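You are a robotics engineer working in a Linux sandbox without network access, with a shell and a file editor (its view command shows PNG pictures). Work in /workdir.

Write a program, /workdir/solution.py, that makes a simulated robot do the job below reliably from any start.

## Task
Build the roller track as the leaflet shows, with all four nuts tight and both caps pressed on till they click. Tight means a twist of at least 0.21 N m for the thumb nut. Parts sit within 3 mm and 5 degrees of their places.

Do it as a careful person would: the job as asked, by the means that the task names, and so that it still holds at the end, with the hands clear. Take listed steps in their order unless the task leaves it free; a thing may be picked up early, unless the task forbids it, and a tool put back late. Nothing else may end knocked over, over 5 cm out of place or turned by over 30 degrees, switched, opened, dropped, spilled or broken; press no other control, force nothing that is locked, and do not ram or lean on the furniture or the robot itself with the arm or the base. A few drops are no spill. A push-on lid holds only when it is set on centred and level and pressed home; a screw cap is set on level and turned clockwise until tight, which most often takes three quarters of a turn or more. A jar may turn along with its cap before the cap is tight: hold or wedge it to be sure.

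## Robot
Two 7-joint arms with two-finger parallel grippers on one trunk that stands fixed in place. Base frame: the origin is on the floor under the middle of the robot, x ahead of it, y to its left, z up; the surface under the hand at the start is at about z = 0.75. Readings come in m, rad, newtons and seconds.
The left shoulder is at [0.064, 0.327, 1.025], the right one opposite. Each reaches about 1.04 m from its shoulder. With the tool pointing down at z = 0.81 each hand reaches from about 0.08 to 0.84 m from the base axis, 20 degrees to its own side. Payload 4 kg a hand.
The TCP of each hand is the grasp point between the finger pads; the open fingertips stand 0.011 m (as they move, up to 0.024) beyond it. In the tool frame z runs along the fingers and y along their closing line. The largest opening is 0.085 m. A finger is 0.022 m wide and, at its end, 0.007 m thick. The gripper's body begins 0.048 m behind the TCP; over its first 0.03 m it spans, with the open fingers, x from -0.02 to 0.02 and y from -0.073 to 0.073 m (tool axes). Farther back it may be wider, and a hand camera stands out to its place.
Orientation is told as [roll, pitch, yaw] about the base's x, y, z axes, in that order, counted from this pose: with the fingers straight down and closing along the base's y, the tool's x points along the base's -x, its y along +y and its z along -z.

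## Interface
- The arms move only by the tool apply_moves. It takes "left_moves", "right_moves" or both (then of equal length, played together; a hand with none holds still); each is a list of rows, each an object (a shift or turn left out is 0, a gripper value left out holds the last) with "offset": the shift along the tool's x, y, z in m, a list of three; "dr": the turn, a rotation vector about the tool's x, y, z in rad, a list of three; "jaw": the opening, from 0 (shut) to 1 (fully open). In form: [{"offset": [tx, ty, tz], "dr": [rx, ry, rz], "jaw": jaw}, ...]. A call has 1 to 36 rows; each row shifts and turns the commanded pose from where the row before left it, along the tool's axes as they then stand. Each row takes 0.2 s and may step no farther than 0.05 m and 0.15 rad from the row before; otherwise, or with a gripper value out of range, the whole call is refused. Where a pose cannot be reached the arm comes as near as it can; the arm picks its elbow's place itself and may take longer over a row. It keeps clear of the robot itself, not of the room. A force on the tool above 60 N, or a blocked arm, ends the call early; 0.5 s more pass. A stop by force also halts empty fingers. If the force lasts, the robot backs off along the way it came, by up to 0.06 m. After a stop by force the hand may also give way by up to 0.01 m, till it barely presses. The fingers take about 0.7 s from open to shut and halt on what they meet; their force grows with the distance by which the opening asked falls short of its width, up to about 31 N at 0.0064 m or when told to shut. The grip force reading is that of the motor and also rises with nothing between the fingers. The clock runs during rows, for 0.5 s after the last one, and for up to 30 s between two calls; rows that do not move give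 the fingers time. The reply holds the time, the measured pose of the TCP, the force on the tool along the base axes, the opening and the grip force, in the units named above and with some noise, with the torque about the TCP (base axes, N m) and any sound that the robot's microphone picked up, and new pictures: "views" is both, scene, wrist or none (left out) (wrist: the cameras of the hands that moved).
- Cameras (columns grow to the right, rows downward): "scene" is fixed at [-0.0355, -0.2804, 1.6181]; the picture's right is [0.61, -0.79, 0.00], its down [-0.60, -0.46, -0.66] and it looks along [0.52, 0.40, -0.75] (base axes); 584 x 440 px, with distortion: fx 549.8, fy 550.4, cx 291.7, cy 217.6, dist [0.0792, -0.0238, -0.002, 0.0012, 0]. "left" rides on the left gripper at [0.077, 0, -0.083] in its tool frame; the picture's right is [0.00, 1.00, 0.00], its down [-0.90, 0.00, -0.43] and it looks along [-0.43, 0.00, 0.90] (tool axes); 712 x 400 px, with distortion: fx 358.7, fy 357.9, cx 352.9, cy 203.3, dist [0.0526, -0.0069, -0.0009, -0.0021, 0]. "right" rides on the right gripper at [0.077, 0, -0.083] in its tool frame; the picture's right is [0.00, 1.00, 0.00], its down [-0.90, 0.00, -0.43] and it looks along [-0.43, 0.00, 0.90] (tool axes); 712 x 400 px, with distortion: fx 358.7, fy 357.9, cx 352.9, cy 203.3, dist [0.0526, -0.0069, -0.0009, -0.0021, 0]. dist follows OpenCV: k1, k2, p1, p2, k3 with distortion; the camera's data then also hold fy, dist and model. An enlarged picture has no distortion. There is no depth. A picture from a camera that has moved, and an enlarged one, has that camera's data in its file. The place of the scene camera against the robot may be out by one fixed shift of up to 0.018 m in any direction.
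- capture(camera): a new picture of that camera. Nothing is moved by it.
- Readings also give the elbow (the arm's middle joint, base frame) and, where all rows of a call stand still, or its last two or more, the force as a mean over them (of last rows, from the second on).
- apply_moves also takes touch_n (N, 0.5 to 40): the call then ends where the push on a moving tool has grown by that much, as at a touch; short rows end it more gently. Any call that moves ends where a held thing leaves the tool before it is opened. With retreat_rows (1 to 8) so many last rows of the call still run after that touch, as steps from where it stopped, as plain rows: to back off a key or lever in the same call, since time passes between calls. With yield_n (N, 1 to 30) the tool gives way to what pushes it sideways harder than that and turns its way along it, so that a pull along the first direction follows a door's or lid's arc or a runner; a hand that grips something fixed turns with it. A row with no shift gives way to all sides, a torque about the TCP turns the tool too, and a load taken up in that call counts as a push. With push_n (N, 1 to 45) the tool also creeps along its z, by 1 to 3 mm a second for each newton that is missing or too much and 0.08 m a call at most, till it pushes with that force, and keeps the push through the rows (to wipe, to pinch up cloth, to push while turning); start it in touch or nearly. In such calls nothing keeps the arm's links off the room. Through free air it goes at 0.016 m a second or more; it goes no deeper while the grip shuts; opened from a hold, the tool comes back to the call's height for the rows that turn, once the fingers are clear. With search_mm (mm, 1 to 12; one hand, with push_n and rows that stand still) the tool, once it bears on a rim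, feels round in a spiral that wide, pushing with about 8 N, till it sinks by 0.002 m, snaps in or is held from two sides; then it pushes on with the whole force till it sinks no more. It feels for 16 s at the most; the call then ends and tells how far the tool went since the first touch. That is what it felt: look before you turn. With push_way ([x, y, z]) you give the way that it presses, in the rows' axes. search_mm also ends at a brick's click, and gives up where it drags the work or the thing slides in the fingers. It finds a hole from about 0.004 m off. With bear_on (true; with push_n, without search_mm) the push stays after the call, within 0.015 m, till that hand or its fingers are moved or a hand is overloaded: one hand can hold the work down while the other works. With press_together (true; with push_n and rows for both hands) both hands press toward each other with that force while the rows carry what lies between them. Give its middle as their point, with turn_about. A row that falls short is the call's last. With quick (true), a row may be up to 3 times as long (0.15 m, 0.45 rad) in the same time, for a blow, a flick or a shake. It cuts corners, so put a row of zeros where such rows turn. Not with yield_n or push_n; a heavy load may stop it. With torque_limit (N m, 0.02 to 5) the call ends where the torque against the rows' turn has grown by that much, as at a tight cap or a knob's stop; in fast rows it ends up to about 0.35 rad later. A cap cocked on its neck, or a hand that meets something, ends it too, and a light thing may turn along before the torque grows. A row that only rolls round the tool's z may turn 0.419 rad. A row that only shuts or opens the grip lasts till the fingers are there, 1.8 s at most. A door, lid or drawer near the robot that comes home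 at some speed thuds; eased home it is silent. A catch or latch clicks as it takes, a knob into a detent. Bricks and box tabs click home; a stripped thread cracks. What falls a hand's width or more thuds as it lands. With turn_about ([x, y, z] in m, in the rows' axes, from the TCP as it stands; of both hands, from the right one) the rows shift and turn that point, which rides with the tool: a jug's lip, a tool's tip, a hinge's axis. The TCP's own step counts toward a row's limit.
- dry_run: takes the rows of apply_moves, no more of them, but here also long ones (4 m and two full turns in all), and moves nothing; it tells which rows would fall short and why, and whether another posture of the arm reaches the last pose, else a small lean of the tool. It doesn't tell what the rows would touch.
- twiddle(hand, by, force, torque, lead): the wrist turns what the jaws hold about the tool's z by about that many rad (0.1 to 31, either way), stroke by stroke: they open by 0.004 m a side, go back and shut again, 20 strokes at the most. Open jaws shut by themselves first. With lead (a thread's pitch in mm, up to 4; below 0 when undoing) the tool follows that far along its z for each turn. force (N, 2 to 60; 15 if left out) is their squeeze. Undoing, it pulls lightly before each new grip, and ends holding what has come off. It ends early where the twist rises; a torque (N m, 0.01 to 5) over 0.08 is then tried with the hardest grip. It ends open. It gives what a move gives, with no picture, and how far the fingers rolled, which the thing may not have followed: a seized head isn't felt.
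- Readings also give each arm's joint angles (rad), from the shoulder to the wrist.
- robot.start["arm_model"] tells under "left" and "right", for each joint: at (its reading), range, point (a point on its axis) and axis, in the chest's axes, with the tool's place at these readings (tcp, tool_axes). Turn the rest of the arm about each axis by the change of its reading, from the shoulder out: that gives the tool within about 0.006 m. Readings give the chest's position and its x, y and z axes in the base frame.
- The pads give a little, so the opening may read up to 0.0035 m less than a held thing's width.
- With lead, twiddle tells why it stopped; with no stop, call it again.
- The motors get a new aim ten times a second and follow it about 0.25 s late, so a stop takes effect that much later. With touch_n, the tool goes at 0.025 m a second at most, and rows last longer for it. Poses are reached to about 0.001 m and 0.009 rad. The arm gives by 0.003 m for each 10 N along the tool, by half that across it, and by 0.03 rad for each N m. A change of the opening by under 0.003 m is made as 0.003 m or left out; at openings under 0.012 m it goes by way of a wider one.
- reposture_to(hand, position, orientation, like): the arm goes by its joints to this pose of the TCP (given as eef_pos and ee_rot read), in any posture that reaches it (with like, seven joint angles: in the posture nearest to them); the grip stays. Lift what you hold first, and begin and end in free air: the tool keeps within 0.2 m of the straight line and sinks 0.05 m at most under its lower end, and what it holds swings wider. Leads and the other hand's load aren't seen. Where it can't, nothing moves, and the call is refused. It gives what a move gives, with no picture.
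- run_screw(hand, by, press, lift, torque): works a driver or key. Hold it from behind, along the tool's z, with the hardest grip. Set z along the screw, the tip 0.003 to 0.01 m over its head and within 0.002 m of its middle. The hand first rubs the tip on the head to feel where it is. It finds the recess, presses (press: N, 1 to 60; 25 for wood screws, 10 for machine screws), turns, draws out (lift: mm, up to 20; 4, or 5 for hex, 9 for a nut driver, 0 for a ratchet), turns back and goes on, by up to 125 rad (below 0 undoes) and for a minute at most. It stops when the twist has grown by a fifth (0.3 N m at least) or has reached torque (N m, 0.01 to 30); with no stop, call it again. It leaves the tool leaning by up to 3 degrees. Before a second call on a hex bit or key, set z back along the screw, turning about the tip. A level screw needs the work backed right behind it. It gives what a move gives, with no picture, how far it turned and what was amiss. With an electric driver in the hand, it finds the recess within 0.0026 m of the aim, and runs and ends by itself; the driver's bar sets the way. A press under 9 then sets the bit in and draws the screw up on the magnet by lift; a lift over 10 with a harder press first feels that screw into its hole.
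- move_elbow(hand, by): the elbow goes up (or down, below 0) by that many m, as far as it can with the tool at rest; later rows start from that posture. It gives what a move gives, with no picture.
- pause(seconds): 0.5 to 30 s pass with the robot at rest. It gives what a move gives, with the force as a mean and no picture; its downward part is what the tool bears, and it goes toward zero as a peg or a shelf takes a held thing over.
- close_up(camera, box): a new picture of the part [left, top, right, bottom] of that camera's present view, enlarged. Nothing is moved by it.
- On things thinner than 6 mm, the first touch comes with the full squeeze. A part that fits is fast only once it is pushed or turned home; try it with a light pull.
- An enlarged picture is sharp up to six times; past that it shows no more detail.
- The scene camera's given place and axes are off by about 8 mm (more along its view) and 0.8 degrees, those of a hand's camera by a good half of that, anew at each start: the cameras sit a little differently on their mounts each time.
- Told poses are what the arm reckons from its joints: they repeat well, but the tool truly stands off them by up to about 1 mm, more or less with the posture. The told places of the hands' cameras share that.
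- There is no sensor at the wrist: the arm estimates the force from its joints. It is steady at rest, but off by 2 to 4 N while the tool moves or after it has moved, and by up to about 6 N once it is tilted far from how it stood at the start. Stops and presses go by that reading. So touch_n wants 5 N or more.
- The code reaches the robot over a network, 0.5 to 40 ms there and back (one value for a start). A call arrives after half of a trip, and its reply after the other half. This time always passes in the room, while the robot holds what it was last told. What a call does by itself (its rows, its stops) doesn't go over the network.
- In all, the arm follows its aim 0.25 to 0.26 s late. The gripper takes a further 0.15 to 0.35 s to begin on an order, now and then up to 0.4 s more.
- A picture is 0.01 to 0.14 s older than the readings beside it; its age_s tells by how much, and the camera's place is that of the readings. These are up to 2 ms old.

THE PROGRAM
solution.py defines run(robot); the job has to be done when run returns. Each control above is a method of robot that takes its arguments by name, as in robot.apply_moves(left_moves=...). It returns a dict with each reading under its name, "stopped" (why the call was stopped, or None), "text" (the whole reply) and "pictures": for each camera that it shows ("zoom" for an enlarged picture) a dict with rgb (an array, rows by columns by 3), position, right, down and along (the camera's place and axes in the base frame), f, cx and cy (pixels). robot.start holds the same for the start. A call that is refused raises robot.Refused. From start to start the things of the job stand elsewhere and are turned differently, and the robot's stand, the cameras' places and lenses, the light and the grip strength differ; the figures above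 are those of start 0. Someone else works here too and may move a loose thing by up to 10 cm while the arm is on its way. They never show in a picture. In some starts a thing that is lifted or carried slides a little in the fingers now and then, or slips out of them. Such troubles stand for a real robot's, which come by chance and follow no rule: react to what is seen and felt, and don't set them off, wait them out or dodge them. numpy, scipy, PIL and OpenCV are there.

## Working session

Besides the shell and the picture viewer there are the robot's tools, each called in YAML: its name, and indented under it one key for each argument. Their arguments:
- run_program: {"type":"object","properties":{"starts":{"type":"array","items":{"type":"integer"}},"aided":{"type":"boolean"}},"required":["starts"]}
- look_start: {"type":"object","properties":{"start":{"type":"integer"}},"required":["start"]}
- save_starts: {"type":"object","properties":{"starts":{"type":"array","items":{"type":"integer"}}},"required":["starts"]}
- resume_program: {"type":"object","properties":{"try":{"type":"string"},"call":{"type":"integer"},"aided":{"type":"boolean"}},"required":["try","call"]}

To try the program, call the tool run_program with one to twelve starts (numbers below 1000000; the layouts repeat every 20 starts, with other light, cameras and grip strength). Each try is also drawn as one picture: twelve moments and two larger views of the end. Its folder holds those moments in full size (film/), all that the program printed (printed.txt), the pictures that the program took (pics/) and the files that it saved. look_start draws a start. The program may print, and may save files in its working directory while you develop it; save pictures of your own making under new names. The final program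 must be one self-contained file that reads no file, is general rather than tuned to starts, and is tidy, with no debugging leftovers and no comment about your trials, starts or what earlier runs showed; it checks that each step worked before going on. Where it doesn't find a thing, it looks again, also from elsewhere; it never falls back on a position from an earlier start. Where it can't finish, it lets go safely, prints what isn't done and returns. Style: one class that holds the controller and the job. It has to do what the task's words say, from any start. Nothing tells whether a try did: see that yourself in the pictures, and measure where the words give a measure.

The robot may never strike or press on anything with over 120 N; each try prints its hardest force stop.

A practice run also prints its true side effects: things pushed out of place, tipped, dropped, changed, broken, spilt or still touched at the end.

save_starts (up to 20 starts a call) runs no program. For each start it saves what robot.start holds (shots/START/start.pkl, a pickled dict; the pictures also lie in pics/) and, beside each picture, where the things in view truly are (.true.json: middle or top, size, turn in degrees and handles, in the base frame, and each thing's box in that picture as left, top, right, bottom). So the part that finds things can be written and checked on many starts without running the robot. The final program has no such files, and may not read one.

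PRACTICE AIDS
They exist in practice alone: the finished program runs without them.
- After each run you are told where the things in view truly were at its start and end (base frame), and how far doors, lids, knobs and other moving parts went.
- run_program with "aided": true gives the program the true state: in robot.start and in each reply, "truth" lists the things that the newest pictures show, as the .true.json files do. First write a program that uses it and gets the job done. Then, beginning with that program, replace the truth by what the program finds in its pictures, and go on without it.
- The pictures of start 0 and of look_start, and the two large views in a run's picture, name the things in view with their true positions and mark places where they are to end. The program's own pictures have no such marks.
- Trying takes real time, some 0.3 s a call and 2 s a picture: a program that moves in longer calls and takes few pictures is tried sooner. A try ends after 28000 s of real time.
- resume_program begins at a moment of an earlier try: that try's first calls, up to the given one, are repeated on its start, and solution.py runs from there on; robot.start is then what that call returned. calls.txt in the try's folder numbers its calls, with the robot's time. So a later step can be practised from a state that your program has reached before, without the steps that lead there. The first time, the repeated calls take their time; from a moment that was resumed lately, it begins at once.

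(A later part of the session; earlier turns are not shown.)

```bash
cd /workdir; cat src/e_plan.py
```

```text
    # ------------------------------------------------------------ planning grips

    def relief(self, without, snags=()):
        """A height map of the other known things and of the board, or of the table round a part that lies flat on it.

        It comes twice: as it is, for the fingers, and with everything widened, for the rest of the hand.
        """
        heights = np.full(np.array(self.grid.shape[:2]) * round(CELL / FINE), self.surface, np.float32)
        bottom = placed(without.pose, without.kind.corners)[:, 2].min()
        if bottom < self.surface - 0.004 and abs(without.pose[2, :3]).max() > 0.995:
            cv2.circle(heights, np.ravel(self.cells(without.pose[None, :3, 3]))[::-1].tolist(), round(0.06 / FINE), bottom, -1)
        for thing in [*self.known(), *snags]:
            for each in thing.kind.pieces if thing is not without else ():
                corners = placed(thing.pose, each.corners)
                patch = tuple(slice(*ends) for ends in self.cells(np.array([corners.min(0) - 0.002, corners.max(0) + 0.003])))
                feet = np.dstack([self.grid[0, 0] + FINE * np.dstack(np.mgrid[patch]), 0 * heights[patch]])
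                enter, leave = span(faces_at(thing.pose, each), feet, UP, 0.001)
                heights[patch] = np.maximum(heights[patch], np.where(enter < leave, leave - 0.001, 0))
        return heights, cv2.dilate(heights, np.ones((13, 13)))

    def cells(self, points):
        """The rows and columns of the height map under points."""
        return tuple(np.rint((np.clip(points[:, :2], self.grid[0, 0], self.grid[-1, -1]) - self.grid[0, 0]) / FINE).astype(int).T)

    def needed_lift(self, tool, fingers, heights):
        """By how much a tool pose has to be raised for the hand to clear everything."""
        tips, body = placed(tool, fingers), placed(tool, HAND_BODY)
        return max(0, np.max(heights[0][self.cells(tips)] - tips[:, 2]) + 0.0025,
                   np.max(heights[1][self.cells(body)] - body[:, 2]) + 0.004)

    def grips(self, part, ends, final):
        """The ways to hold a part at both ends of a carry, easiest for the arm first, as yet without regard to things near."""
        kind, options = part.kind, []
        shifts = [0] + [side * shift for shift in kind.shifts for side in (-1, 1)]
        for hand, (roll, width), pitch, shift in product(SIDE, zip((0, QUARTER), kind.widths), range(0, 360, 10), shifts):
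            waist = np.array([0 if kind.round else shift, 0, kind.waist])
            grip = pose(waist, roll * X) @ pose(turn=np.radians(pitch) * Y)
            grip = grip @ pose((shift - waist[0], 0, kind.bite - tip_length(width)))
            strains = [self.end_costs(hand, kind, end @ grip, lift) for end, lift in zip(ends, (0.04, kind.entry + 0.01))]
            strains[0] += 0.1 * abs(self.posture(hand, ends[0] @ grip).twist - self.posture(hand, self.tool(hand)).twist)
            if final:
                strains[1][(ends[1] @ grip)[:, 2, 2] > -0.75] = np.inf
            for room in (0.011, 0.005):
                extra = 0.15 * (hand in self.parked) + (room < 0.01) + (shift != 0) * (0.8 + 10 * abs(shift))
                options.append(Record(least=extra + strains[0].min() + strains[1].min(), extra=extra, strains=strains,
                                      hand=hand, width=width, room=room, waist=waist, grip=grip))
        return sorted((each for each in options if np.isfinite(each.least)), key=lambda each: each.least)

    def plan(self, part, goals, final=True, slant=0.0):
        """The best way for one hand to take a part from where it lies to one of some poses, or None.

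        Over a seat (`final`) the hand leans little. With `slant`, the closing fingers tip a bar toward the robot.
        """
        kind, best = part.kind, None
        heights = self.relief(part, [snag for snag in self.snags if norm(snag.spot - part.pose[:3, 3]) < 0.006])
        start = nudged(part.pose, turn=-slant * part.pose[1, 0] * part.pose[:3, 0])
        ends = [start @ kind.twins, np.vstack([goal @ kind.twins for goal in goals])]
        for option in self.grips(part, ends, final):
            if best and option.least > best.cost:
                break
            fingers = filling(finger_blocks(option.width + option.room), 0.004)
            chosen, cost, grip = [], option.extra, option.grip
            for end, strains in zip(ends, option.strains):
                order = [k for k in np.argsort(strains)[:20] if np.isfinite(strains[k])]
                lifts = np.array([self.needed_lift(end[k] @ grip, fingers, heights) for k in order])
                pick = np.argmin(strains[order] + 80 * lifts)
                chosen.append(end[order[pick]])
                grip = inv(chosen[-1]) @ raised(chosen[-1] @ grip, lifts[pick])
                cost += strains[order[pick]] + 80 * lifts[pick]
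            waist = placed(inv(grip), option.waist)
            spare = tip_length(option.width) - waist[2] - kind.least_bite
            holds = spare >= 0 and abs(waist[0]) < 0.009 and abs(waist[1]) < 0.004
            if holds and self.body_clears(kind, grip) and (best is None or cost < best.cost):
                grip = grip @ pose(waist[1] * Y)
                best = Record(cost=cost, hand=option.hand, part=part, width=option.width, room=option.room, spare=spare,
                              tool=chosen[0] @ grip, grip=inv(grip), start=chosen[0], goal=chosen[1], final=final)
        return best and self.with_lookout(best, heights)

    def with_lookout(self, plan, heights):
        """Adds to a plan the pose above it from which the hand, with its fingers well apart, takes its last look."""
        lift = self.needed_lift(plan.tool, filling(finger_blocks(plan.width + 0.03), 0.004), heights[1:] * 2)
        plan.over = self.within_reach(plan.hand, self.backed_off(plan.tool, max(HOVER, lift + 0.005)))
        return plan

    def end_costs(self, hand, kind, tools, lift):
        """The cost of holding a part in tool poses; hand and wrist keep over the work and on the robot's side of it."""
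        camera, wrist = tools @ [0.1, 0, -0.1, 1], tools @ [0, 0, -self.hand_length, 1]
        behind = np.maximum(camera[:, 0], tools[:, 0, 3] + 0.075 * abs(tools[:, 0, 1])) - self.back_edge
        beside = np.maximum(abs(wrist[:, 1] - self.frame.pose[1, 3]), abs(camera[:, 1] - self.frame.pose[1, 3]) - 0.05) - 0.46
        level = abs(tools[:, 2, 1]) < (0.6 if kind is ROLLER else 0.3)
        return np.where(level, self.strain(hand, tools, lift) + 8 * np.maximum(behind, 0) + 20 * np.maximum(beside, 0), np.inf)

    @staticmethod
    def body_clears(kind, grip):
        points = placed(grip, HAND_BODY)
        return not any(np.any(np.all(points @ each.faces[:, :3].T < each.faces[:, 3] + 0.002, axis=1))
                       for each in kind.pieces)

    def elbow_room(self, part, ways, lane=0.0):
        """For each cell of the top view and each way to turn a part: how far it would lie there from all but even wood.

        A `lane` of that half width, from the frame to the robot, counts as taken.
        """
        masks, rooms = [], []
        for view in self.overview:
            colours = np.log(cv2.GaussianBlur(view.rgb, (0, 0), 1.5) * self.gain[view.hand] + 0.06)
            even = cv2.morphologyEx(colours, cv2.MORPH_GRADIENT, np.ones((7, 7))).max(2) < 0.14
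            masks.append(np.float32(even & (colours[..., 2] - colours[..., 0] < -0.15)))
        others, loose = [self.relief(without)[0][::3, ::3] > self.surface + 0.003 for without in (part, self.frame)]
        shaded = cv2.dilate(np.uint8(others | loose), np.ones((27, 27))) > 0
        bare = (shaded | (self.top_view(self.overview, self.surface, masks) > 0.4)) & ~others
        bare &= abs(self.grid[..., 1] - self.frame.pose[1, 3]) >= lane
        room = CELL * cv2.distanceTransform(np.uint8(bare), cv2.DIST_L2, 5)
        for way in ways:
            corners = np.rint((part.kind.corners @ way[:3, :3].T)[:, 1::-1] / CELL + 50).astype(np.int32)
            rooms.append(cv2.erode(room, cv2.fillConvexPoly(np.zeros((101, 101), np.uint8), cv2.convexHull(corners), 1)))
        return np.dstack(rooms)

    def free_places(self, part, rest):
        """For each of the three best spots beside the frame's path, the poses in which a part can lie there in a given way."""
        ways = spins(1 if part.kind.round and rest[2, 2] > 0.99 else 12) @ rest
        rooms = self.elbow_room(part, ways, 0.175)
        room, offset = rooms.max(2), self.grid - self.frame.pose[:2, 3]
        score = np.minimum(room, 0.065) - 0.2 * norm(offset + (0.06, 0), axis=-1) - 0.1 * norm(self.grid - part.pose[:2, 3], axis=-1)
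        score[(room < 0.012) | (self.grid[..., 0] > self.back_edge - 0.03)] = -np.inf
        for _ in range(3):
            cell = np.unravel_index(np.argmax(score), score.shape)
            if np.isfinite(score[cell]):
                yield pose((*self.grid[cell], self.surface)) @ ways[rooms[cell] > 0.7 * min(room[cell], 0.03)]
                score[norm(self.grid - self.grid[cell], axis=-1) < 0.05] = -np.inf

    def plan_aside(self, part):
        """A way to lay a part on a free spot: the right way up, a quarter turn nearer to that, or as it is; or None."""
        kind = part.kind
        for slant, rest in product([0] if kind.round else [0, 0.27], kind.rests[:1 if kind is RAIL else 3]):
            for places in self.free_places(part, rest):
                plan = self.plan(part, places, final=False, slant=slant)
                if plan:
                    return plan
        return None

    def plan_drag(self, part):
        """A way to slide a part away from things that leave no room for the fingers, with the fingertips on top of it.

        A rail that lies on its edge is drawn sideways by the very border of its top, so that it falls flat.
        """
        middle, heights = part.pose[:3, 3], self.relief(part)
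        room = np.minimum(self.elbow_room(part, [part.pose])[..., 0], 0.04).repeat(3, 0).repeat(3, 1)
        topple = part.kind is RAIL and abs(part.pose[2, 2]) < 0.5
        if topple:
            shifts = np.outer((-0.02, 0.02), unit(part.pose[:3, 2] * [1, 1, 0]))
            sides, yaws = [0], np.array([0, np.pi])
        else:
            shifts = np.vstack([ring(distance, 0, count=16) for distance in (0.015, 0.025, 0.035)])
            sides, yaws = [0, -0.008, 0.008], np.arange(24) * np.pi / 12
        rooms = np.array([room[self.cells(middle + share * shifts)] for share in (0, 0.3, 0.65, 1, 1)])
        best = np.argmax(rooms.sum(0))
        top = np.r_[middle[:2], placed(part.pose, part.kind.corners)[:, 2].max() + tip_length(0)]
        top += topple * 0.014 * unit(shifts[best])
        heading = np.arctan2(shifts[best, 1], shifts[best, 0])
        tools = np.array([tool_pose(top, heading + yaw) @ pose(side * X) for side in sides for yaw in yaws])
        fingers = filling(finger_blocks(0), 0.004)
        extra = [np.inf if self.needed_lift(tool, fingers, heights) else 50 * norm(tool[:3, 3] - top) for tool in tools]
        cost, hand, tool = min(((cost, hand, tool) for hand in SIDE for cost, tool in
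                                zip(self.end_costs(hand, part.kind, tools, 0.04) + extra, tools)), key=lambda each: each[0])
        if np.isinf(cost) or (rooms[-1, best] < rooms[0, best] + 0.005 and not topple):
            raise RuntimeError(f'there is no way to grip the {part.kind.name} as it lies')
        return self.with_lookout(Record(hand=hand, part=part, width=0.02, tool=tool, grip=None, final=False,
                                        goal=nudged(part.pose, shifts[best])), heights)
```

```bash
cd /workdir; cat src/f_job.py
```

```text
    # ------------------------------------------------------------ handling parts

    def approach(self, part, seat=None, limit=np.inf):
        """Brings a hand over a loose part, and looks and plans again until the plan fits what it sees.

        The plan takes the part to a seat if one is given and that costs less than `limit`, otherwise to a free spot.
        """
        for looks in range(5):
            plan = seat is not None and self.plan(part, [self.frame.pose @ seat])
            if not plan or plan.cost > limit:
                plan = self.plan_aside(part) or plan or self.plan_drag(part)
            error = inv(self.tool(plan.hand)) @ plan.over
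            if looks and plan.hand not in self.parked and norm(error[:3, 3]) < 0.012 and norm(turn_of(error)) < 0.3:
                return plan
            self.travel(plan.hand, plan.over, jaw=plan.width + 0.03)
            part.views = part.views[-3:] + [self.look(plan.hand, part)]
            spot, needed = part.pose[:3, 3], 0.25 if self.doubts(part) else 0.45
            if self.identify(part).scores[-1] < needed:
                self.misses.append(spot)
                raise RuntimeError(f'the {part.kind.name} is not where it was')
        raise RuntimeError(f'the {part.kind.name} looks different each time')

    @staticmethod
    def backed_off(tool, distance):
        """A tool pose drawn upward in the plane of the finger pads."""
        return nudged(tool, distance * unit(UP - tool[2, 1] * tool[:3, 1]))

    def holds(self, plan):
        return abs(self.opening(plan.hand) - plan.width + 0.0005) < 0.003

    def close_on(self, plan):
        """Lowers the fingers round a part, as far as they will go, and closes them on it."""
        hand, name = plan.hand, plan.part.kind.name
        self.glide(hand, plan.over, jaw=plan.width + plan.room)
        self.glide(hand, self.backed_off(plan.tool, 0.02), step=0.005, touch_n=15)
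        if self.move(hand, plan.tool, step=0.005, touch_n=7):
            if norm((self.tool(hand) - plan.tool)[:3, 3]) > max(plan.spare, 0.003):
                tips = Record(pieces=finger_blocks(self.opening(hand))[::4])    # something is just under one of them
                self.snags.append(Record(kind=tips, pose=self.tool(hand) @ pose(0.038 * UP), spot=plan.part.pose[:3, 3]))
                raise RuntimeError(f'the fingers met something above the {name}')
            self.move(hand, self.backed_off(self.tool(hand), 0.002))
        self.set_jaws(hand, 0)
        if not self.holds(plan):
            raise RuntimeError(f'the fingers did not close on the {name} as they should')

    def pick_up(self, plan):
        self.close_on(plan)
        tool = self.tool(plan.hand)
        plan.grip[:3, 3] += (inv(tool) @ plan.tool)[:3, 3] * [1, 0, 1]
        plan.grip = nudged(plan.grip, turn=turn_of(inv(tool) @ plan.tool) * Y)
        self.held = plan
        self.parts = [part for part in self.parts if part is not plan.part]
        self.glide(plan.hand, self.backed_off(tool, 0.02), step=0.005, touch_n=12)

    def measure_in_hand(self):
        """Finds where the held part is now: it may have slid in the fingers."""
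        plan = self.held
        tool, part = self.tool(plan.hand), plan.part
        if not self.holds(plan):
            raise RuntimeError(f'the {part.kind.name} has slipped')
        part.pose = tool @ plan.grip
        view = self.look(plan.hand, part)

        def fit(along, down, swing, slide=(0, 0, 0)):
            if part.kind is ROLLER:    # the one end that shows tells next to nothing of its height and tilt
                down, swing = 0.0005, 1e-5
            return self.fit(part.kind, part.pose, [view], [along, 0.0007, down, 0.01, swing, 0.005], 0.0035,
                            axes=tool[:3, :3], slide=tool[:3, :3] @ slide)

        kept = fit(0.0008, 0.002, 0.01)
        slid = max((fit(0.004, 0.007, 0.12, (x, 0, z)) for x in (-0.005, 0, 0.005) for z in (0, 0.006)),
                   key=lambda each: each.evidence)
        best = slid if slid.evidence > kept.evidence + 8 else kept
        if max(slid.support, kept.support) < 0.4:
            raise RuntimeError(f'the {part.kind.name} does not sit in the fingers as it should')
        plan.grip = inv(tool) @ best.pose

    def withdraw(self, hand, room=0.011):
        """Opens the fingers by `room`, and draws the hand up."""
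        self.set_jaws(hand, self.opening(hand) + room)
        self.move(hand, self.within_reach(hand, self.backed_off(self.tool(hand), 0.025)), step=0.013)
        self.move(hand, self.within_reach(hand, raised(self.tool(hand), 0.05)), jaw=0.06)

    def let_go(self, room):
        plan, self.held = self.held, None
        plan.part.pose, plan.part.views = self.tool(plan.hand) @ plan.grip, []
        self.parts.append(plan.part)
        self.withdraw(plan.hand, room)

    def lay_down(self, where):
        """Sets the held part down at a pose on the table, feeling for the surface."""
        hand = self.held.hand
        target = where @ inv(self.held.grip)
        self.travel(hand, raised(target, 0.02))
        self.move(hand, raised(target, -0.012), step=0.003, touch_n=6)
        self.let_go(self.held.room)

    def drag(self, plan):
        """Slides a part along under the closed fingertips."""
        hand, part = plan.hand, plan.part
        self.glide(hand, plan.over, jaw=0)
        self.move(hand, raised(plan.tool, -0.004), step=0.005, touch_n=7)
        if (self.tool(hand) - plan.tool)[2, 3] > 0.005:
            raise RuntimeError(f'the fingers met something above the {part.kind.name}')
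        self.move(hand, nudged(self.tool(hand), (plan.goal - part.pose)[:3, 3]), step=0.002, push_n=8)
        self.move(hand, raised(self.tool(hand), 0.02), step=0.01)
        self.withdraw(hand)
        part.pose = plan.goal

    def set_aside(self, plan):
        """Moves a part to a free spot, and looks how it lies there."""
        if plan.grip is None:
            self.drag(plan)
        else:
            self.pick_up(plan)
            self.lay_down(plan.goal)
        plan.part.views = [self.look(plan.hand, plan.part)]
        self.identify(plan.part)

    def insert(self, seat):
        """Lowers the held part into its seat, after measuring both it and the frame from just above."""
        plan = self.held
        hand, kind = plan.hand, plan.part.kind
        twin = min(kind.twins, key=lambda each: norm(self.frame.pose @ seat @ each - plan.goal))

        def aim(height):
            return raised(self.frame.pose @ seat @ twin @ inv(plan.grip), height)

        def gap():
            return (self.tool(hand) - aim(0))[2, 3]

        for height in (0.06 if kind is ROLLER else 0.012, 0.06, 0.012):    # from higher up, more of the frame shows
            self.travel(hand, self.within_reach(hand, aim(kind.entry + height)))
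            self.measure_in_hand()
            self.track_frame(self.look(hand))
            self.move(hand, aim(kind.entry + 0.005), aim(-0.004), step=0.004, touch_n=7)
            caught = kind is ROLLER
            if not caught and (kind.home or gap() > 0.0025) and self.holds(plan):
                caught = 'two sides' in self.push(hand, 8, search_mm=2.5)
            if -0.0045 < gap() < (0.7 * min(kind.entry, 0.0105) if caught else 0.0025) and self.holds(plan):
                plan.part.seat, self.put_in[kind.name, *seat[:2, 3]] = seat, plan.part
                return self.let_go(0.011 if kind is ROLLER else 0.024)
        raise RuntimeError(f'the {kind.name} does not go into its seat')

    def shows_in(self, seat, part, hand):
        """Whether a close look shows a part in a seat."""
        self.track_frame(self.look(hand))
        part.views = [self.look(hand, part)]
        return self.sits(part, seat)

    # ------------------------------------------------------------ the steps of the job

    def fit_part(self, kind, seat):
        """Fetches the loose part of a kind that is nearest to the work, turns it over if need be, and seats it."""
        loose = [part for part in self.parts if part.kind is kind and part.seat is None]
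        if not loose:
            raise RuntimeError(f'no loose {kind.name} is in sight')
        loose.sort(key=lambda each: norm((each.pose - self.frame.pose)[:2, 3]))
        part = next((each for each in loose if self.plan(each, [self.frame.pose @ seat])), loose[self.surveys % len(loose)])
        for limit in (3, np.inf, np.inf, np.inf):
            plan = self.approach(part, seat, limit)
            if plan.final:
                self.pick_up(plan)
                self.insert(seat)
                if not self.shows_in(seat, part, plan.hand):
                    raise RuntimeError(f'the {kind.name} is not in its seat')
                return
            self.set_aside(plan)
        raise RuntimeError(f'the {kind.name} could not be turned the right way up')

    def upright_grip(self, point):
        """The hand and the upright tool pose that reach a point most easily, and how hard that is."""
        tools = np.array([tool_pose(point, yaw) for yaw in np.arange(24) * np.pi / 12])
        costs = {hand: self.strain(hand, tools, 0.02) + 0.3 * (1 + tools[:, 0, 0]) + 0.1 * (hand in self.parked) for hand in SIDE}
        hand = min(costs, key=lambda each: costs[each].min())
        return hand, tools[np.argmin(costs[hand])], costs[hand].min()

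    def draw_nearer(self):
        """Slides the work toward the robot by its near rail if a stud is out of reach, after clearing the way."""
        way = -self.frame.pose[:3, 0] * np.sign(self.frame.pose[0, 0])

        def spare_reach(shift):
            tools = [tool_pose((self.frame.pose @ seat)[:3, 3] + shift * way + 0.045 * UP, 0) for seat in NUT.seats]
            stretch = max(min(norm(self.posture(hand, tool).way) for hand in SIDE) for tool in tools)
            return self.upper_arm + self.forearm - stretch

        def in_the_way(part):
            corners = placed(part.pose, part.kind.corners) - self.frame.pose[:3, 3]
            across, ahead = corners @ np.cross(way, UP), corners @ way - FRAME.plan_size[0] / 2
            return across.min() < 0.18 and across.max() > -0.18 and ahead.mean() > 0 and ahead.min() < distance + 0.04

        if spare_reach(0) > 0.013:
            return
        distance = next((each for each in np.arange(0, 0.14, 0.005) if spare_reach(each) > 0.035), 0.14)
        if any(map(in_the_way, self.parts)):
            self.survey()    # for the room that the rollers have left
        for part in list(filter(in_the_way, self.parts)):
            self.set_aside(self.approach(part))
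        rail = min(self.seated(RAIL), key=lambda part: part.pose[0, 3], default=None)
        plan = rail and self.plan(rail, [rail.pose])
        if plan:
            hand = plan.hand
            self.travel(hand, plan.over, jaw=plan.width + 0.03)
            self.close_on(plan)
            start = self.tool(hand)
            goal = nudged(start, (distance + 0.007) * way)
            self.move(hand, goal, step=0.006)
            self.move_frame(nudged(self.frame.pose, (self.tool(hand) - start)[:3, 3] * [1, 1, 0]))
            self.move(hand, nudged(self.tool(hand), (self.tool(hand) - goal)[:3, 3]))    # takes the strain off the arm
            self.withdraw(hand, 0.03)
            self.survey()

    def twist(self, nut, hand, by):
        """Turns a nut with the fingers, by so much at the most, and tells whether it stopped at the torque asked for."""
        down = PITCH * np.clip(nut.turned / (2 * np.pi), 0, 4)
        grip = (self.frame.pose @ nut.seat)[:3, 3] + (tip_length(0.028) - 0.005 - down) * UP
        self.move(hand, tool_pose(grip, yaw_and_lean(self.tool(hand), 0)[0]), step=0.005, touch_n=7)
        text = self.call('twiddle', hand=hand, by=by, lead=np.sign(by) * 1000 * PITCH, torque=TIGHT)['text']
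        nut.turned += np.sign(by) * abs(float(re.search(r'rolled: *(\S+)', text)[1]))
        return 'rose to the torque' in text

    def screw_down(self, nut):
        """Turns a nut that sits on its stud down until it is tight; one that binds early is backed off again."""
        hand, tool, _ = self.upright_grip(nut.pose[:3, 3] + 0.02 * UP)
        self.travel(hand, raised(tool, 0.03), jaw=0.045)
        self.track_frame(self.look(hand))
        tight = any(self.twist(nut, hand, 20) for _ in range(6))
        self.withdraw(hand, 0.02)
        home = pose((*nut.seat[:2, 3], NUT.home))
        low = self.shows_in(home, nut, hand)
        if not tight or not (low or nut.turned > 25):
            if not low:
                self.travel(hand, raised(tool, 0.03), jaw=0.045)
                self.twist(nut, hand, -min(nut.turned + 2, 20))
                nut.turned = 0.0
            raise RuntimeError('a thumb nut did not run down its stud')
        nut.seat, nut.home = home, True

    def press_home(self, cap):
        """Presses a cap that sits on its peg with the closed fingertips until it clicks."""
        hand, tool, _ = self.upright_grip(cap.pose[:3, 3] + (0.011 + tip_length(0)) * UP)
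        self.travel(hand, raised(tool, 0.02), jaw=0)
        self.glide(hand, tool, step=0.01)
        clicked = any('snap' in self.push(hand, force) for force in (20, 30, 40, 45))
        self.move(hand, raised(self.tool(hand), 0.01))
        self.withdraw(hand)
        home = pose((*cap.seat[:2, 3], CAP.home))
        if not clicked and not self.shows_in(raised(home, -0.002), cap, hand):
            raise RuntimeError('a cap did not click')
        cap.seat, cap.home = home, True

    def open_seats(self, kind):
        return [seat for seat in kind.seats if all(norm((seat - part.seat)[:2, 3]) > 0.01 for part in self.seated(kind))]

    def build(self):
        """Does, in the leaflet's order, whatever is not yet done."""
        for kind in LEAFLET_ORDER:
            while self.open_seats(kind):
                if (kind is RAIL or kind is NUT) and self.seated(RAIL):
                    self.draw_nearer()
                self.fit_part(kind, min(self.open_seats(kind), key=lambda seat: round((self.frame.pose @ seat)[0, 3], 1)))
            for part in self.seated(kind):
                if kind.home and not part.home:
                    self.screw_down(part) if kind is NUT else self.press_home(part)

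    def put_back(self):
        """Lays what a hand still holds down where it came from."""
        self.call('pause', seconds=1)
        if self.held and self.opening(self.held.hand) > 0.008:
            self.lay_down(self.held.start)

    def attempt(self, step, *arguments):
        """Takes a step and tells whether it worked."""
        try:
            step(*arguments)
        except (RuntimeError, ValueError, self.robot.Refused) as trouble:
            self.report(trouble)
            return False
        return True

    def report(self, trouble):
        print(f'At {self.state["time"]:.0f} s: {trouble}.')

    def run(self):
        """Works until the job is done or has stopped getting any further, and leaves the hands clear."""
        furthest, setbacks = 0, 0
        while not (self.attempt(self.survey) and self.attempt(self.build)):
            self.attempt(self.put_back)
            self.held = None
            for hand in SIDE.keys() - self.parked:
                self.attempt(self.withdraw, hand)
            progress = sum(1 + part.home for part in self.seated())
            furthest, setbacks = max(furthest, progress), 1 if progress > furthest else setbacks + 1
            if setbacks == PATIENCE:
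                break
        for hand in SIDE:
            self.attempt(self.park, hand)
        for kind in LEAFLET_ORDER:
            missing = len(kind.seats) - sum(part.home or not kind.home for part in self.seated(kind))
            if missing:
                print(f'Not done: {missing} of {len(kind.seats)} {kind.name}s.')


def run(robot):
    RollerTrack(robot).run()
```

```bash
cd /workdir; cat src/d_world.py
```

```text
    # ------------------------------------------------------------ knowing where things are

    def known(self):
        return [self.frame] + self.parts if self.frame else []

    def seated(self, kind=None):
        return [part for part in self.parts if part.seat is not None and (kind is None or part.kind is kind)]

    def survey(self):
        """Looks over the whole table with both hands, each time from other places, and finds the frame and the parts."""
        self.overview = []
        ahead = (0, -0.06, 0.04)[self.surveys % 3]
        self.surveys += 1
        for hand in ('right', 'left'):
            for x, y, yaw in LOOKOUTS:
                spot = tool_pose((x + ahead, y * SIDE[hand], TABLE + 0.29), yaw * SIDE[hand])
                self.travel(hand, self.within_reach(hand, spot), jaw=FULL_OPENING)
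                self.overview.append(self.look(hand))
            if hand not in self.calibrated:
                self.balance(hand, self.overview[-len(LOOKOUTS):])
                self.find_frame()
                self.calibrate(hand)
        self.find_frame()
        self.back_edge = max(self.back_edge, self.frame.pose[0, 3] + 0.11)
        self.review_seats()
        for kind in LEAFLET_ORDER:
            self.find_loose(kind)

    def review_seats(self):
        """Forgets the loose parts, and those of the uppermost kind that the overview does not show in their seats."""
        uppermost = max((ORDER_OF[part.kind.name] for part in self.put_in.values()), default=0)
        self.parts = []
        for part in sorted(self.put_in.values(), key=lambda each: ORDER_OF[each.kind.name]):
            part.pose = self.frame.pose @ part.seat
            part.views = self.best_views(part.pose[:3, 3])
            fastened = part.home or part.turned > 3
            if fastened or ORDER_OF[part.kind.name] < uppermost or self.sits(part, part.seat):
                self.parts.append(part)

    def sits(self, part, seat):
        """Whether its views show a part in a seat."""
        where = self.frame.pose @ seat
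        fit = self.fit(part.kind, where, part.views, [0.002] * 3 + [0.03] * 3, 0.004, self.solids_near(part))
        error = inv(where) @ fit.pose
        return fit.support > 0.45 and norm(error[:3, 3]) < 0.0035 and norm(turn_of(error)) < 0.06

    def loaded_frame(self):
        """The frame's shape, with what is seated on it and the shade under its rollers as things that hide its outline."""
        load = [faces_at(part.seat, each) + (0, 0, 0, 0.002) for part in self.seated() for each in part.kind.pieces]
        load += [faces_at(pose(part.seat[:3, 3] * Y), SHADE) for part in self.seated(ROLLER)]
        return Record(**{**vars(FRAME), 'pieces': FRAME.pieces + [Record(faces=faces, paint=None) for faces in load]})

    def find_frame(self):
        paints = ['blue'] + [kind.paint for kind in (RAIL, STOP) if self.seated(kind)]
        guesses = [nudged(guess, (self.surface - guess[2, 3]) * UP, turn * UP) for turn in (0, np.pi)
                   for guess in self.candidates(FRAME, self.overview, self.surface + 0.04, paints)[:2]]
        spread = [0.02, 0.02, 1e-5 if self.calibrated else 0.01, 1e-5, 1e-5, 0.1]
        fits = [self.fit(self.loaded_frame(), guess, self.overview, spread, 0.015)
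                for guess in guesses + ([self.frame.pose] if self.frame else [])]
        if not fits or max(fit.support for fit in fits) < 0.2:
            raise RuntimeError('the frame is not in sight')
        self.move_frame(max(fits, key=lambda fit: fit.evidence).pose)

    def move_frame(self, where):
        self.frame = self.frame or Record(kind=FRAME)
        self.frame.pose = pose(where[:3, 3], np.arctan2(where[1, 0], where[0, 0]) * UP)
        for part in self.seated():
            part.pose = self.frame.pose @ part.seat

    def calibrate(self, hand):
        """Finds how a camera sits on its hand, from views of the frame from several sides."""
        side, middle = SIDE[hand], self.frame.pose[:3, 3] + 0.03 * UP
        bearing = self.posture(hand, tool_pose(middle, 0)).bearing
        views = [view for view in self.overview if view.hand == hand]
        for twist, lean in ((0.8, (0, 0)), (1.6, (-0.5, 0)), (2.4, (0, 0.45)), (3.9, (0, 0))):
            tool = tool_pose(middle, bearing + twist * side)
            tool = tool @ pose(turn=(lean[1] * side, lean[0], 0))
            camera = tool @ self.on_tool[hand]
            aim = camera[:3, 3] + 0.27 * unit(camera[:3, 2] - 0.15 * camera[:3, 1])
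            self.travel(hand, self.within_reach(hand, nudged(tool, middle - aim)))
            views.append(self.look(hand))
        for twist in (1.5 * np.pi, 0.5 * np.pi):
            self.travel(hand, self.within_reach(hand, tool_pose(middle + 0.09 * UP, bearing + twist)))
            views.append(self.look(hand))
        self.match_camera(hand, views)

    def match_camera(self, hand, views):
        """Fits the frame, with its pegs at either end, together with the place of a camera on its hand."""
        matches, spread = [], [0.02, 0.02, 1e-5 if self.calibrated else 0.02, 0.001, 0.001, 0.1]
        for turn in (0, np.pi):
            where, self.mount[hand] = nudged(self.frame.pose, turn=turn * UP), np.eye(4)
            for reach in (0.015, 0.008, 0.003):
                fit = self.fit(FRAME, where, views, spread, reach, tune=True)
                where = fit.pose
            matches.append((fit, self.mount[hand]))
        fit, self.mount[hand] = max(matches, key=lambda match: match[0].evidence)
        if fit.support < 0.7:
            self.mount[hand] = np.eye(4)
            raise RuntimeError(f'the {hand} camera could not be matched to the frame')
        self.move_frame(fit.pose)
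        self.surface = fit.pose[2, 3]
        self.calibrated.add(hand)

    def track_frame(self, view):
        """Follows shifts of the frame, which stands loose; the larger a shift, the more of a view has to speak for it."""
        screens = [faces_at(part.pose, each) for part in self.parts if part.seat is None for each in part.kind.pieces]
        if self.held:
            screens += [faces_at(view.tool @ self.held.grip, each) for each in self.held.part.kind.pieces]
        fits = [self.fit(self.loaded_frame(), self.frame.pose, [view], [far / 2, far / 2, 1e-5, 1e-5, 1e-5, 2 * far],
                         far, screens) for far in (0.001, 0.004, 0.015)]
        best = np.argmax([fit.evidence - doubt for fit, doubt in zip(fits, (0, 8, 20))])
        if fits[best].support > (0.55, 0.55, 0.75)[best]:
            self.move_frame(fits[best].pose)
        elif all(fit.support < 0.25 and fit.evidence < -25 for fit in fits):
            raise RuntimeError('the frame is not where it was')

    def find_loose(self, kind):
        """Adds the parts of a kind that show best in the overview, on the table or else on top of the work."""
        missing, found = len(kind.seats) - len(self.seated(kind)), []
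        for lift in (0, 0.045) if missing else ():
            for guess in self.candidates(kind, self.overview, self.surface + kind.rests[0][2, 3] + lift, [kind.paint]):
                part = Record(kind=kind, pose=guess, seat=None, home=False, turned=0.0, views=self.best_views(guess[:3, 3]))
                if not self.out_of_question(part) and (not lift or self.on_frame(guess[:3, 3], 0.02)):
                    part.score = np.sort([0.2, *self.identify(part).scores])[-2:].mean()    # glare may spoil some views
                    found.append(part)
        for part in sorted(found, key=lambda each: 0.1 * self.doubts(each) - each.score):
            if missing and part.score > 0.44 and not self.out_of_question(part):
                self.parts.append(part)
                missing -= 1

    def doubts(self, part):
        """How often a close look has failed to show a part at this place."""
        return sum(norm(spot - part.pose[:3, 3]) < 0.02 for spot in self.misses)

    def on_frame(self, points, margin):
        return np.all(abs(placed(inv(self.frame.pose), points)[..., :2]) < np.array(FRAME.plan_size) / 2 + margin, axis=-1)

    def best_views(self, point):
        """The views of the overview that show a point largest, past the fingers."""
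        shown = []
        for view in self.overview:
            camera = self.camera(view)
            pixel, _ = project(view, camera, point)
            spans = [span(faces, camera[:3, 3], point - camera[:3, 3], 0.003) for faces in view.fingers]
            if inside(view, pixel, 15) and all(enter > leave for enter, leave in spans):
                shown.append((norm(point - camera[:3, 3]), len(shown), view))
        return [view for _, _, view in sorted(shown)[:4]]

    def out_of_question(self, part):
        """Whether a place is off the table's height, beyond the rollers' rack, or filled by something that is known."""
        middle = part.pose[:3, 3]
        _, along, height = placed(inv(self.frame.pose), middle)
        return not part.views or not -0.008 < height < 0.11 or along > 0.43 or any(
            np.all(faces[:, :3] @ middle - faces[:, 3] < 0.003) for faces in self.solids_near(part))

    def identify(self, part):
        """Works out from its views where a loose part is and how it lies, preferring the plainest way that fits."""
        kind, screens = part.kind, self.solids_near(part)
        long = kind.plan_size[0] > 0.1
        shift = [0.01, 0.01, 0.004 if kind is ROLLER or len(part.views) < 2 else 0.01]

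        def fit(guess, tilt, reach=0.004):
            return self.fit(kind, guess, part.views, shift + [tilt, tilt, 0.2], reach, screens)

        def better(best, others, margin):
            other = max(others, key=lambda each: each.evidence, default=best)
            return other if other.evidence > best.evidence + margin * (abs(best.evidence) + 25) else best

        first = fit(part.pose, 0.03, 0.012 if long else 0.006)
        lengthwise = first.pose[:3, 2 if kind.round else 0]
        there = pose(first.pose[:3, 3], np.arctan2(lengthwise[1], lengthwise[0]) * UP)
        plainest = kind.rests[2 if kind is CAP and self.shows_bore(part.views, first.pose) else 0]
        best = fit(there @ pose(turn=turn_of(plainest)), 1e-5)
        doubtful = best.support < 0.75
        for rest in kind.rests[1:]:
            headed = abs(rest[2, 0]) < 0.5 if long else abs(rest[2, 2]) > 0.99
            guesses = there @ spins(1 if headed else 8) @ pose(turn=turn_of(rest)) if headed or doubtful else ()
            best = better(best, [fit(guess, 1e-5) for guess in guesses], 0.08)
        best = better(best, [fit(each.pose, 0.1 if long else 0.3) for each in (first, best)], 0.12)
        part.pose = self.unspun(best.pose) if kind.round else best.pose
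        return best

    def shows_bore(self, views, cap):
        """Whether the top of a standing cap is dark in the middle, as it is with the mouth up."""
        rings = cap[:3, 3] + np.array([ring(radius, 0.006) for radius in (0.002, 0.006)])
        shades = [sample(view.rgb, project(view, self.camera(view), rings)[0]).mean((1, 2)) for view in views]
        return any(middle < 0.65 * border for middle, border in shades)

    @staticmethod
    def unspun(where):
        """The pose of a round part, turned about its axis so that its y is level."""
        tilt, heading = np.arccos(np.clip(where[2, 2], -1, 1)), np.arctan2(where[1, 2], where[0, 2])
        return pose(where[:3, 3], heading * UP) @ pose(turn=tilt * Y)
```

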